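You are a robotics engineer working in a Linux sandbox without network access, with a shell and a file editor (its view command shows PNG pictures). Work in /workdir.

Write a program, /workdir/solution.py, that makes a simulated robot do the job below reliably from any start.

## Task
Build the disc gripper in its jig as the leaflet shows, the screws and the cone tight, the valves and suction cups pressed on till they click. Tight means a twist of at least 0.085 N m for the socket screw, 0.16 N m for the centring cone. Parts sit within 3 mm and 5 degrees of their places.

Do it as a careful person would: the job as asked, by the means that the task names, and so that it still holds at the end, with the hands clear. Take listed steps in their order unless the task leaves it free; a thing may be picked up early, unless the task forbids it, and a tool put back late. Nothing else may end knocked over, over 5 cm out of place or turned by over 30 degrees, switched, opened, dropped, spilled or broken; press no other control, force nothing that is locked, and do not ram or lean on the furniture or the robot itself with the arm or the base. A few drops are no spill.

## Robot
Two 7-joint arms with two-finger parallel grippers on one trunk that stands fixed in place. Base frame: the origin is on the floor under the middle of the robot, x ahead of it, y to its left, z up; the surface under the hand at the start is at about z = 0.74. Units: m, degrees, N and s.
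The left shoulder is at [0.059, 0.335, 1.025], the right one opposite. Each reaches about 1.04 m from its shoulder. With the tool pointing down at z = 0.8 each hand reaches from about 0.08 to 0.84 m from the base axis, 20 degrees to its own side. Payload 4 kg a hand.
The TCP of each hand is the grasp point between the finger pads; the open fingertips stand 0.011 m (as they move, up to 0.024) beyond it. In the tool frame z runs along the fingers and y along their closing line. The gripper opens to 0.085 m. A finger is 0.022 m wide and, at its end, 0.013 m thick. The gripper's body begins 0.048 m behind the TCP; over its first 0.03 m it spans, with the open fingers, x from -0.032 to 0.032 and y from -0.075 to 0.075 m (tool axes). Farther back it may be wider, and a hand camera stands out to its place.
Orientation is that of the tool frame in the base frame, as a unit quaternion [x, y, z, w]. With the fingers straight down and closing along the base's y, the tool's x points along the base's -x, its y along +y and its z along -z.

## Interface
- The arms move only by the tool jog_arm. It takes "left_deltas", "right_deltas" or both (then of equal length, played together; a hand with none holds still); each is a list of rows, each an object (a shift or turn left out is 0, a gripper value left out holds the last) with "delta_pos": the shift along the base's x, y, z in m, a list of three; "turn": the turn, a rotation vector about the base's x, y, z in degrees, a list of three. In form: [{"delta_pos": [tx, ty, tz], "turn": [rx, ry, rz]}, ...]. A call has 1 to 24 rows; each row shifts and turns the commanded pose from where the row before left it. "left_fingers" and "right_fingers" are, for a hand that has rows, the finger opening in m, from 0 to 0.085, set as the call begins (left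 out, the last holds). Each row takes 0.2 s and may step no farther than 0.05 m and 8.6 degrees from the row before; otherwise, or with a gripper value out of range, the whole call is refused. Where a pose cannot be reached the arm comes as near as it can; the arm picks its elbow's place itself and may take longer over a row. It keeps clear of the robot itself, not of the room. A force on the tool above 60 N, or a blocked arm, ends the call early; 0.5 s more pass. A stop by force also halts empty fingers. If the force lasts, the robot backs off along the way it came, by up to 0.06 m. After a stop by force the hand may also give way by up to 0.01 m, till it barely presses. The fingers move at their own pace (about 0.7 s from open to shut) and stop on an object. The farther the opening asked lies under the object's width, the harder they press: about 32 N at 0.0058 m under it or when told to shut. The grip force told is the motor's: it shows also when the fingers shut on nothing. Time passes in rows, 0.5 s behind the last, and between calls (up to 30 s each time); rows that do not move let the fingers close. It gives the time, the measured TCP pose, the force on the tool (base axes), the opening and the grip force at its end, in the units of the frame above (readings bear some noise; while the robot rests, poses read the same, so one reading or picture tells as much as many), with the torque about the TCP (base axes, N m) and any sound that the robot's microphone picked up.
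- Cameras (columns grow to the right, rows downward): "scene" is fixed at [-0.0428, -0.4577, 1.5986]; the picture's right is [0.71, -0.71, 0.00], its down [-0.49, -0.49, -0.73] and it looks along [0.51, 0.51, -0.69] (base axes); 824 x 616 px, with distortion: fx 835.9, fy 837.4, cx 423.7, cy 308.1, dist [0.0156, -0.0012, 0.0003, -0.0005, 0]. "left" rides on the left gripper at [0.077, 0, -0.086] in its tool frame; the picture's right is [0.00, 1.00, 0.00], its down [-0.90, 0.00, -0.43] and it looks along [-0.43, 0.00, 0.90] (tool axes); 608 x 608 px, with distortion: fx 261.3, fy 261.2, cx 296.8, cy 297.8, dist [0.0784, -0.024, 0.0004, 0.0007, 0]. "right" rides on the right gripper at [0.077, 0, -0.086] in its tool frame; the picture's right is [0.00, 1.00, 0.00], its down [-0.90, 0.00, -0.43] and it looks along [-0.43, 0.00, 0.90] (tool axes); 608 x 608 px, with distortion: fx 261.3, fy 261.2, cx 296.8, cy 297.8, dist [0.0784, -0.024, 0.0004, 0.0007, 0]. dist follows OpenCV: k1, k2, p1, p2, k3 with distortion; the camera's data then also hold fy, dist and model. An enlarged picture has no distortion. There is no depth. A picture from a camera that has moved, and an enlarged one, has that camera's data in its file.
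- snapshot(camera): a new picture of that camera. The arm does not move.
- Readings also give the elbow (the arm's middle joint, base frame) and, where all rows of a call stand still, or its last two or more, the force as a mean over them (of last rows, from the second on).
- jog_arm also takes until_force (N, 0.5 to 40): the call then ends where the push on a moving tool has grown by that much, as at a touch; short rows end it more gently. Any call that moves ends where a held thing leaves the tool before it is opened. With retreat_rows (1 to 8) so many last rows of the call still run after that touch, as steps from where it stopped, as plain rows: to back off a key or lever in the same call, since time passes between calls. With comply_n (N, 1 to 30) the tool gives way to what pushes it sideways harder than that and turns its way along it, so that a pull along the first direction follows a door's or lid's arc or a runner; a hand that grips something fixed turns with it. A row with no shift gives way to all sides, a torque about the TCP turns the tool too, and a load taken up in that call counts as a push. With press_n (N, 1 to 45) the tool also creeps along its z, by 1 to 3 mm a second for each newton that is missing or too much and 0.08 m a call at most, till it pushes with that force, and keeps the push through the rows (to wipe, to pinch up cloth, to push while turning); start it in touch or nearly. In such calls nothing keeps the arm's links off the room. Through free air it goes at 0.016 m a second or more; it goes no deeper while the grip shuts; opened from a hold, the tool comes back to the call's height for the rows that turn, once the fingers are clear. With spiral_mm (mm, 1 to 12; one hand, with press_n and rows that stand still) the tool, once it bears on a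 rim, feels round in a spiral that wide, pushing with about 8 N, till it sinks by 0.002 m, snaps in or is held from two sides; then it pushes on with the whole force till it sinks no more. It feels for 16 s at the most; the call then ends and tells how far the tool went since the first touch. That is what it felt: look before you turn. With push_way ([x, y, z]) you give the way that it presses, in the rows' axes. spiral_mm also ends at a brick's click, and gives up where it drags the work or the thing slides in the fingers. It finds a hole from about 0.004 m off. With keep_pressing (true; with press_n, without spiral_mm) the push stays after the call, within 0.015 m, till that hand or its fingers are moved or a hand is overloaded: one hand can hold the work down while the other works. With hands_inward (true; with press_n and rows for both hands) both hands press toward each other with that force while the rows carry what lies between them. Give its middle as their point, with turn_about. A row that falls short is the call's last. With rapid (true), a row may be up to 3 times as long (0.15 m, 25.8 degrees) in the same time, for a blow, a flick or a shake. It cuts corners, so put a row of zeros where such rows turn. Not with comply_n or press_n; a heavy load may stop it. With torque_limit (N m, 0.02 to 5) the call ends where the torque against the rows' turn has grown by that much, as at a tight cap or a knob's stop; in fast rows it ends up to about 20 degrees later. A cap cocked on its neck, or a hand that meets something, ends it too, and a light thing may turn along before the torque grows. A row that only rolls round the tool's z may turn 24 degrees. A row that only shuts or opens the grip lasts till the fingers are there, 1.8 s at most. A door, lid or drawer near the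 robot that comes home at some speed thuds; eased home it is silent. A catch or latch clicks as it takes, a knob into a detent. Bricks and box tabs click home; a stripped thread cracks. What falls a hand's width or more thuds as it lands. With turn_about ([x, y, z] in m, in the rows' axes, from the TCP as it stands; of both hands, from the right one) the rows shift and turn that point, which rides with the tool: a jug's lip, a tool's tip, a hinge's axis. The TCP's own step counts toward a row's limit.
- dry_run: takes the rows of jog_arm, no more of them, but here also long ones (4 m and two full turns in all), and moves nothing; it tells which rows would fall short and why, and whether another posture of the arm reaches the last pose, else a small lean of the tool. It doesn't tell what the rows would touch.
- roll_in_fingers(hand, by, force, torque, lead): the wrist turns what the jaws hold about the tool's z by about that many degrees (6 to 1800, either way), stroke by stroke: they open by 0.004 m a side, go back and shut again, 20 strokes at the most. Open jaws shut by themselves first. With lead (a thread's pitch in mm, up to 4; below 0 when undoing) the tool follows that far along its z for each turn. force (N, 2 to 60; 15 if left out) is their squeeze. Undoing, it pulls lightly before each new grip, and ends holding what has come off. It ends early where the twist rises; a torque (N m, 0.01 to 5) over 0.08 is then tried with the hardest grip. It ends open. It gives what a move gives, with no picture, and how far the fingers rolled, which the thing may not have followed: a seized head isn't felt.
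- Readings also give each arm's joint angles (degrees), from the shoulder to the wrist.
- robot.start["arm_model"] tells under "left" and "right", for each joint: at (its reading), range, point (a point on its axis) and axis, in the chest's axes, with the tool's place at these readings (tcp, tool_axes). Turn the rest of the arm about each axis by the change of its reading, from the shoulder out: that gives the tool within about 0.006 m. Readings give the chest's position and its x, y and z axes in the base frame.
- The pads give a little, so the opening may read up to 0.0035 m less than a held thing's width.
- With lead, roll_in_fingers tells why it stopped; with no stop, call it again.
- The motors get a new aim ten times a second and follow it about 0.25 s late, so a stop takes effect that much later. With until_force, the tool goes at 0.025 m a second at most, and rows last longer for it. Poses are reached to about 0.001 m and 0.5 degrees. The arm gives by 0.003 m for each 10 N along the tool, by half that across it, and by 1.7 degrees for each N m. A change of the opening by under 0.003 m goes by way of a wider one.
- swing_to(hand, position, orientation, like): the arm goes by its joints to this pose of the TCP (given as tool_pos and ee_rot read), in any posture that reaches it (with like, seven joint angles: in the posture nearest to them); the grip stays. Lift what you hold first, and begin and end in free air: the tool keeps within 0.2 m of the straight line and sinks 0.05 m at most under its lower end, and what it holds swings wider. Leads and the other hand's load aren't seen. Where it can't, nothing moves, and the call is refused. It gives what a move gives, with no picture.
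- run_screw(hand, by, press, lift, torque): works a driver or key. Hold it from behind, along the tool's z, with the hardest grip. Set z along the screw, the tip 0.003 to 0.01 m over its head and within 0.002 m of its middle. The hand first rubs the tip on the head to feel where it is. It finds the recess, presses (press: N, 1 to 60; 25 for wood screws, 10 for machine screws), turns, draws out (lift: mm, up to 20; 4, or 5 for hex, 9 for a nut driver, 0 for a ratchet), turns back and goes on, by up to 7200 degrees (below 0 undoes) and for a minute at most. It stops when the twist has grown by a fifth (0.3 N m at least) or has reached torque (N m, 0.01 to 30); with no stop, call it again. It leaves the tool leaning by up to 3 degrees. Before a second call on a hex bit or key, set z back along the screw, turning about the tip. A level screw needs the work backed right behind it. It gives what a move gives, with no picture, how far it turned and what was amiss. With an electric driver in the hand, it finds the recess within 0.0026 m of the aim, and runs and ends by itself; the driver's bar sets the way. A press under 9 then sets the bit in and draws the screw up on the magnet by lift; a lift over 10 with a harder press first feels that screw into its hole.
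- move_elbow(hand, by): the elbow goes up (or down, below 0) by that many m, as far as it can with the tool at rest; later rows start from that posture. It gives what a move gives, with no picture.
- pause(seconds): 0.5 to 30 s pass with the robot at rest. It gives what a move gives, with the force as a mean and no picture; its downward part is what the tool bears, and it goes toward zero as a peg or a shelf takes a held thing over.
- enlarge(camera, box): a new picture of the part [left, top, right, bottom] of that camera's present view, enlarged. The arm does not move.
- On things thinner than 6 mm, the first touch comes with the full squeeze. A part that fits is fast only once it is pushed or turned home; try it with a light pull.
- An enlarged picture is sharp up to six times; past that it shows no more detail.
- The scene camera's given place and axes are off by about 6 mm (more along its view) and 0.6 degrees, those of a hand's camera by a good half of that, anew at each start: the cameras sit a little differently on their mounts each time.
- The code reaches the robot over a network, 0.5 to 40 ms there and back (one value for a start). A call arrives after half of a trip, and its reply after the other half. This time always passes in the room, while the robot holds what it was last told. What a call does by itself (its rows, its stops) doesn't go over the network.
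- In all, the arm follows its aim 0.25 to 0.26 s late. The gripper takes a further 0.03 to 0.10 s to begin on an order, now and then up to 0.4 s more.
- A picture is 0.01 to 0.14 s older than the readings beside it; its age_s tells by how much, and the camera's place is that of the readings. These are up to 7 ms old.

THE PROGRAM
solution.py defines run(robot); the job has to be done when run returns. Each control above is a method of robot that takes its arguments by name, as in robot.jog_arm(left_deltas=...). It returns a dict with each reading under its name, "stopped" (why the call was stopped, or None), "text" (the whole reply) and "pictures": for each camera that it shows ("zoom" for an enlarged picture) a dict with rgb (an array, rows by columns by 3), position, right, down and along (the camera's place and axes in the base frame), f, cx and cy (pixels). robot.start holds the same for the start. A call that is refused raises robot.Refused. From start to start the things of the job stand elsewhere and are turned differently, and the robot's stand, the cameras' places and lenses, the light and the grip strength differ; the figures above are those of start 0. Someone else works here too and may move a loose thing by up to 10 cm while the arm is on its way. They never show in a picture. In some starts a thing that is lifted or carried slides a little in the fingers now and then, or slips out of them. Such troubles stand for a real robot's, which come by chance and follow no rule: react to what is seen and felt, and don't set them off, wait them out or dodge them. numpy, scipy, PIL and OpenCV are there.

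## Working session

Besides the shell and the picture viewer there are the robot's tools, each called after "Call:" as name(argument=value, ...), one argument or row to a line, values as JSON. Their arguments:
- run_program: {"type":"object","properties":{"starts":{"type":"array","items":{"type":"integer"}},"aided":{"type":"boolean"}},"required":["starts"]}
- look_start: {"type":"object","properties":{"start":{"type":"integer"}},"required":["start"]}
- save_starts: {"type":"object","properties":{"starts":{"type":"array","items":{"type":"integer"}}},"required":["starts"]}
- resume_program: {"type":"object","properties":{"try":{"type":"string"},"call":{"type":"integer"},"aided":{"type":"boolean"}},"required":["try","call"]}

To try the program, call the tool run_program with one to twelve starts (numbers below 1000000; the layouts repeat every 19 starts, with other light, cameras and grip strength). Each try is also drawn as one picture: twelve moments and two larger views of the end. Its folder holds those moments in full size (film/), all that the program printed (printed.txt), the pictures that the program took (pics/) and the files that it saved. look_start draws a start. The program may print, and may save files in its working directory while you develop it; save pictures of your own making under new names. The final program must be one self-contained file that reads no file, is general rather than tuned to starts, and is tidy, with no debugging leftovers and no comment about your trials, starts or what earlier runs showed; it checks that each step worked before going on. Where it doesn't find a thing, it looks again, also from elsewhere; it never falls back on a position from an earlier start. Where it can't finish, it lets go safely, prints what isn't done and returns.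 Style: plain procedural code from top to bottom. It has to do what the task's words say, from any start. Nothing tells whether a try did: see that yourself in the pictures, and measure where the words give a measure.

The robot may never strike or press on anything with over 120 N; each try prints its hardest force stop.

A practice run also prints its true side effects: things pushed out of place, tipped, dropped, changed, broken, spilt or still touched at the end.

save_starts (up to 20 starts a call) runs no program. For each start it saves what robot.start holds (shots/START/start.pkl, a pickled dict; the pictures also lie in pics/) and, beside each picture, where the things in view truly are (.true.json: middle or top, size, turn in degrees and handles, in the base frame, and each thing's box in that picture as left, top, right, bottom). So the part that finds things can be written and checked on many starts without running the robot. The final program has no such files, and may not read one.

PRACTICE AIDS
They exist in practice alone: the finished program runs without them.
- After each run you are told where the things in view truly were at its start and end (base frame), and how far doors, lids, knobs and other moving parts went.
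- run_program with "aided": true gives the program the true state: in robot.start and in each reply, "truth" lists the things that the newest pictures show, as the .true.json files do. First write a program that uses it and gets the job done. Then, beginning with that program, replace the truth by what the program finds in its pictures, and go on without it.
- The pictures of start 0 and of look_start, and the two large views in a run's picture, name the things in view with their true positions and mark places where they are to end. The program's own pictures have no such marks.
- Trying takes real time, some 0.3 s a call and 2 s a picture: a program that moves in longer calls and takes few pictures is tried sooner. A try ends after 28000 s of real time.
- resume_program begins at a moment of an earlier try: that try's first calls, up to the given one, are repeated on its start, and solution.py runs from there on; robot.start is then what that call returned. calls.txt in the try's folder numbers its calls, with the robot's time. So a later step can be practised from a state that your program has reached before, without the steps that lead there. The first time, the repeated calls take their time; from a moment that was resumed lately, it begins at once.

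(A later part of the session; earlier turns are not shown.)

View /workdir/ends048_b.png

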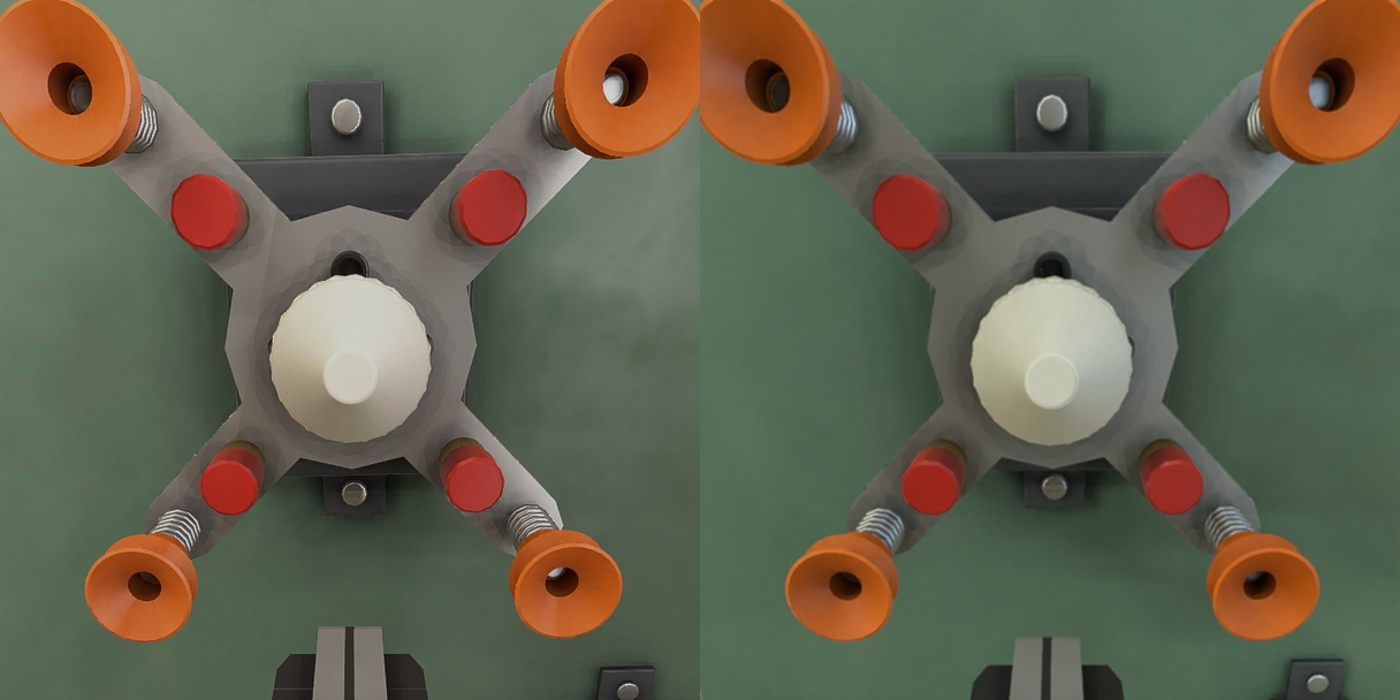

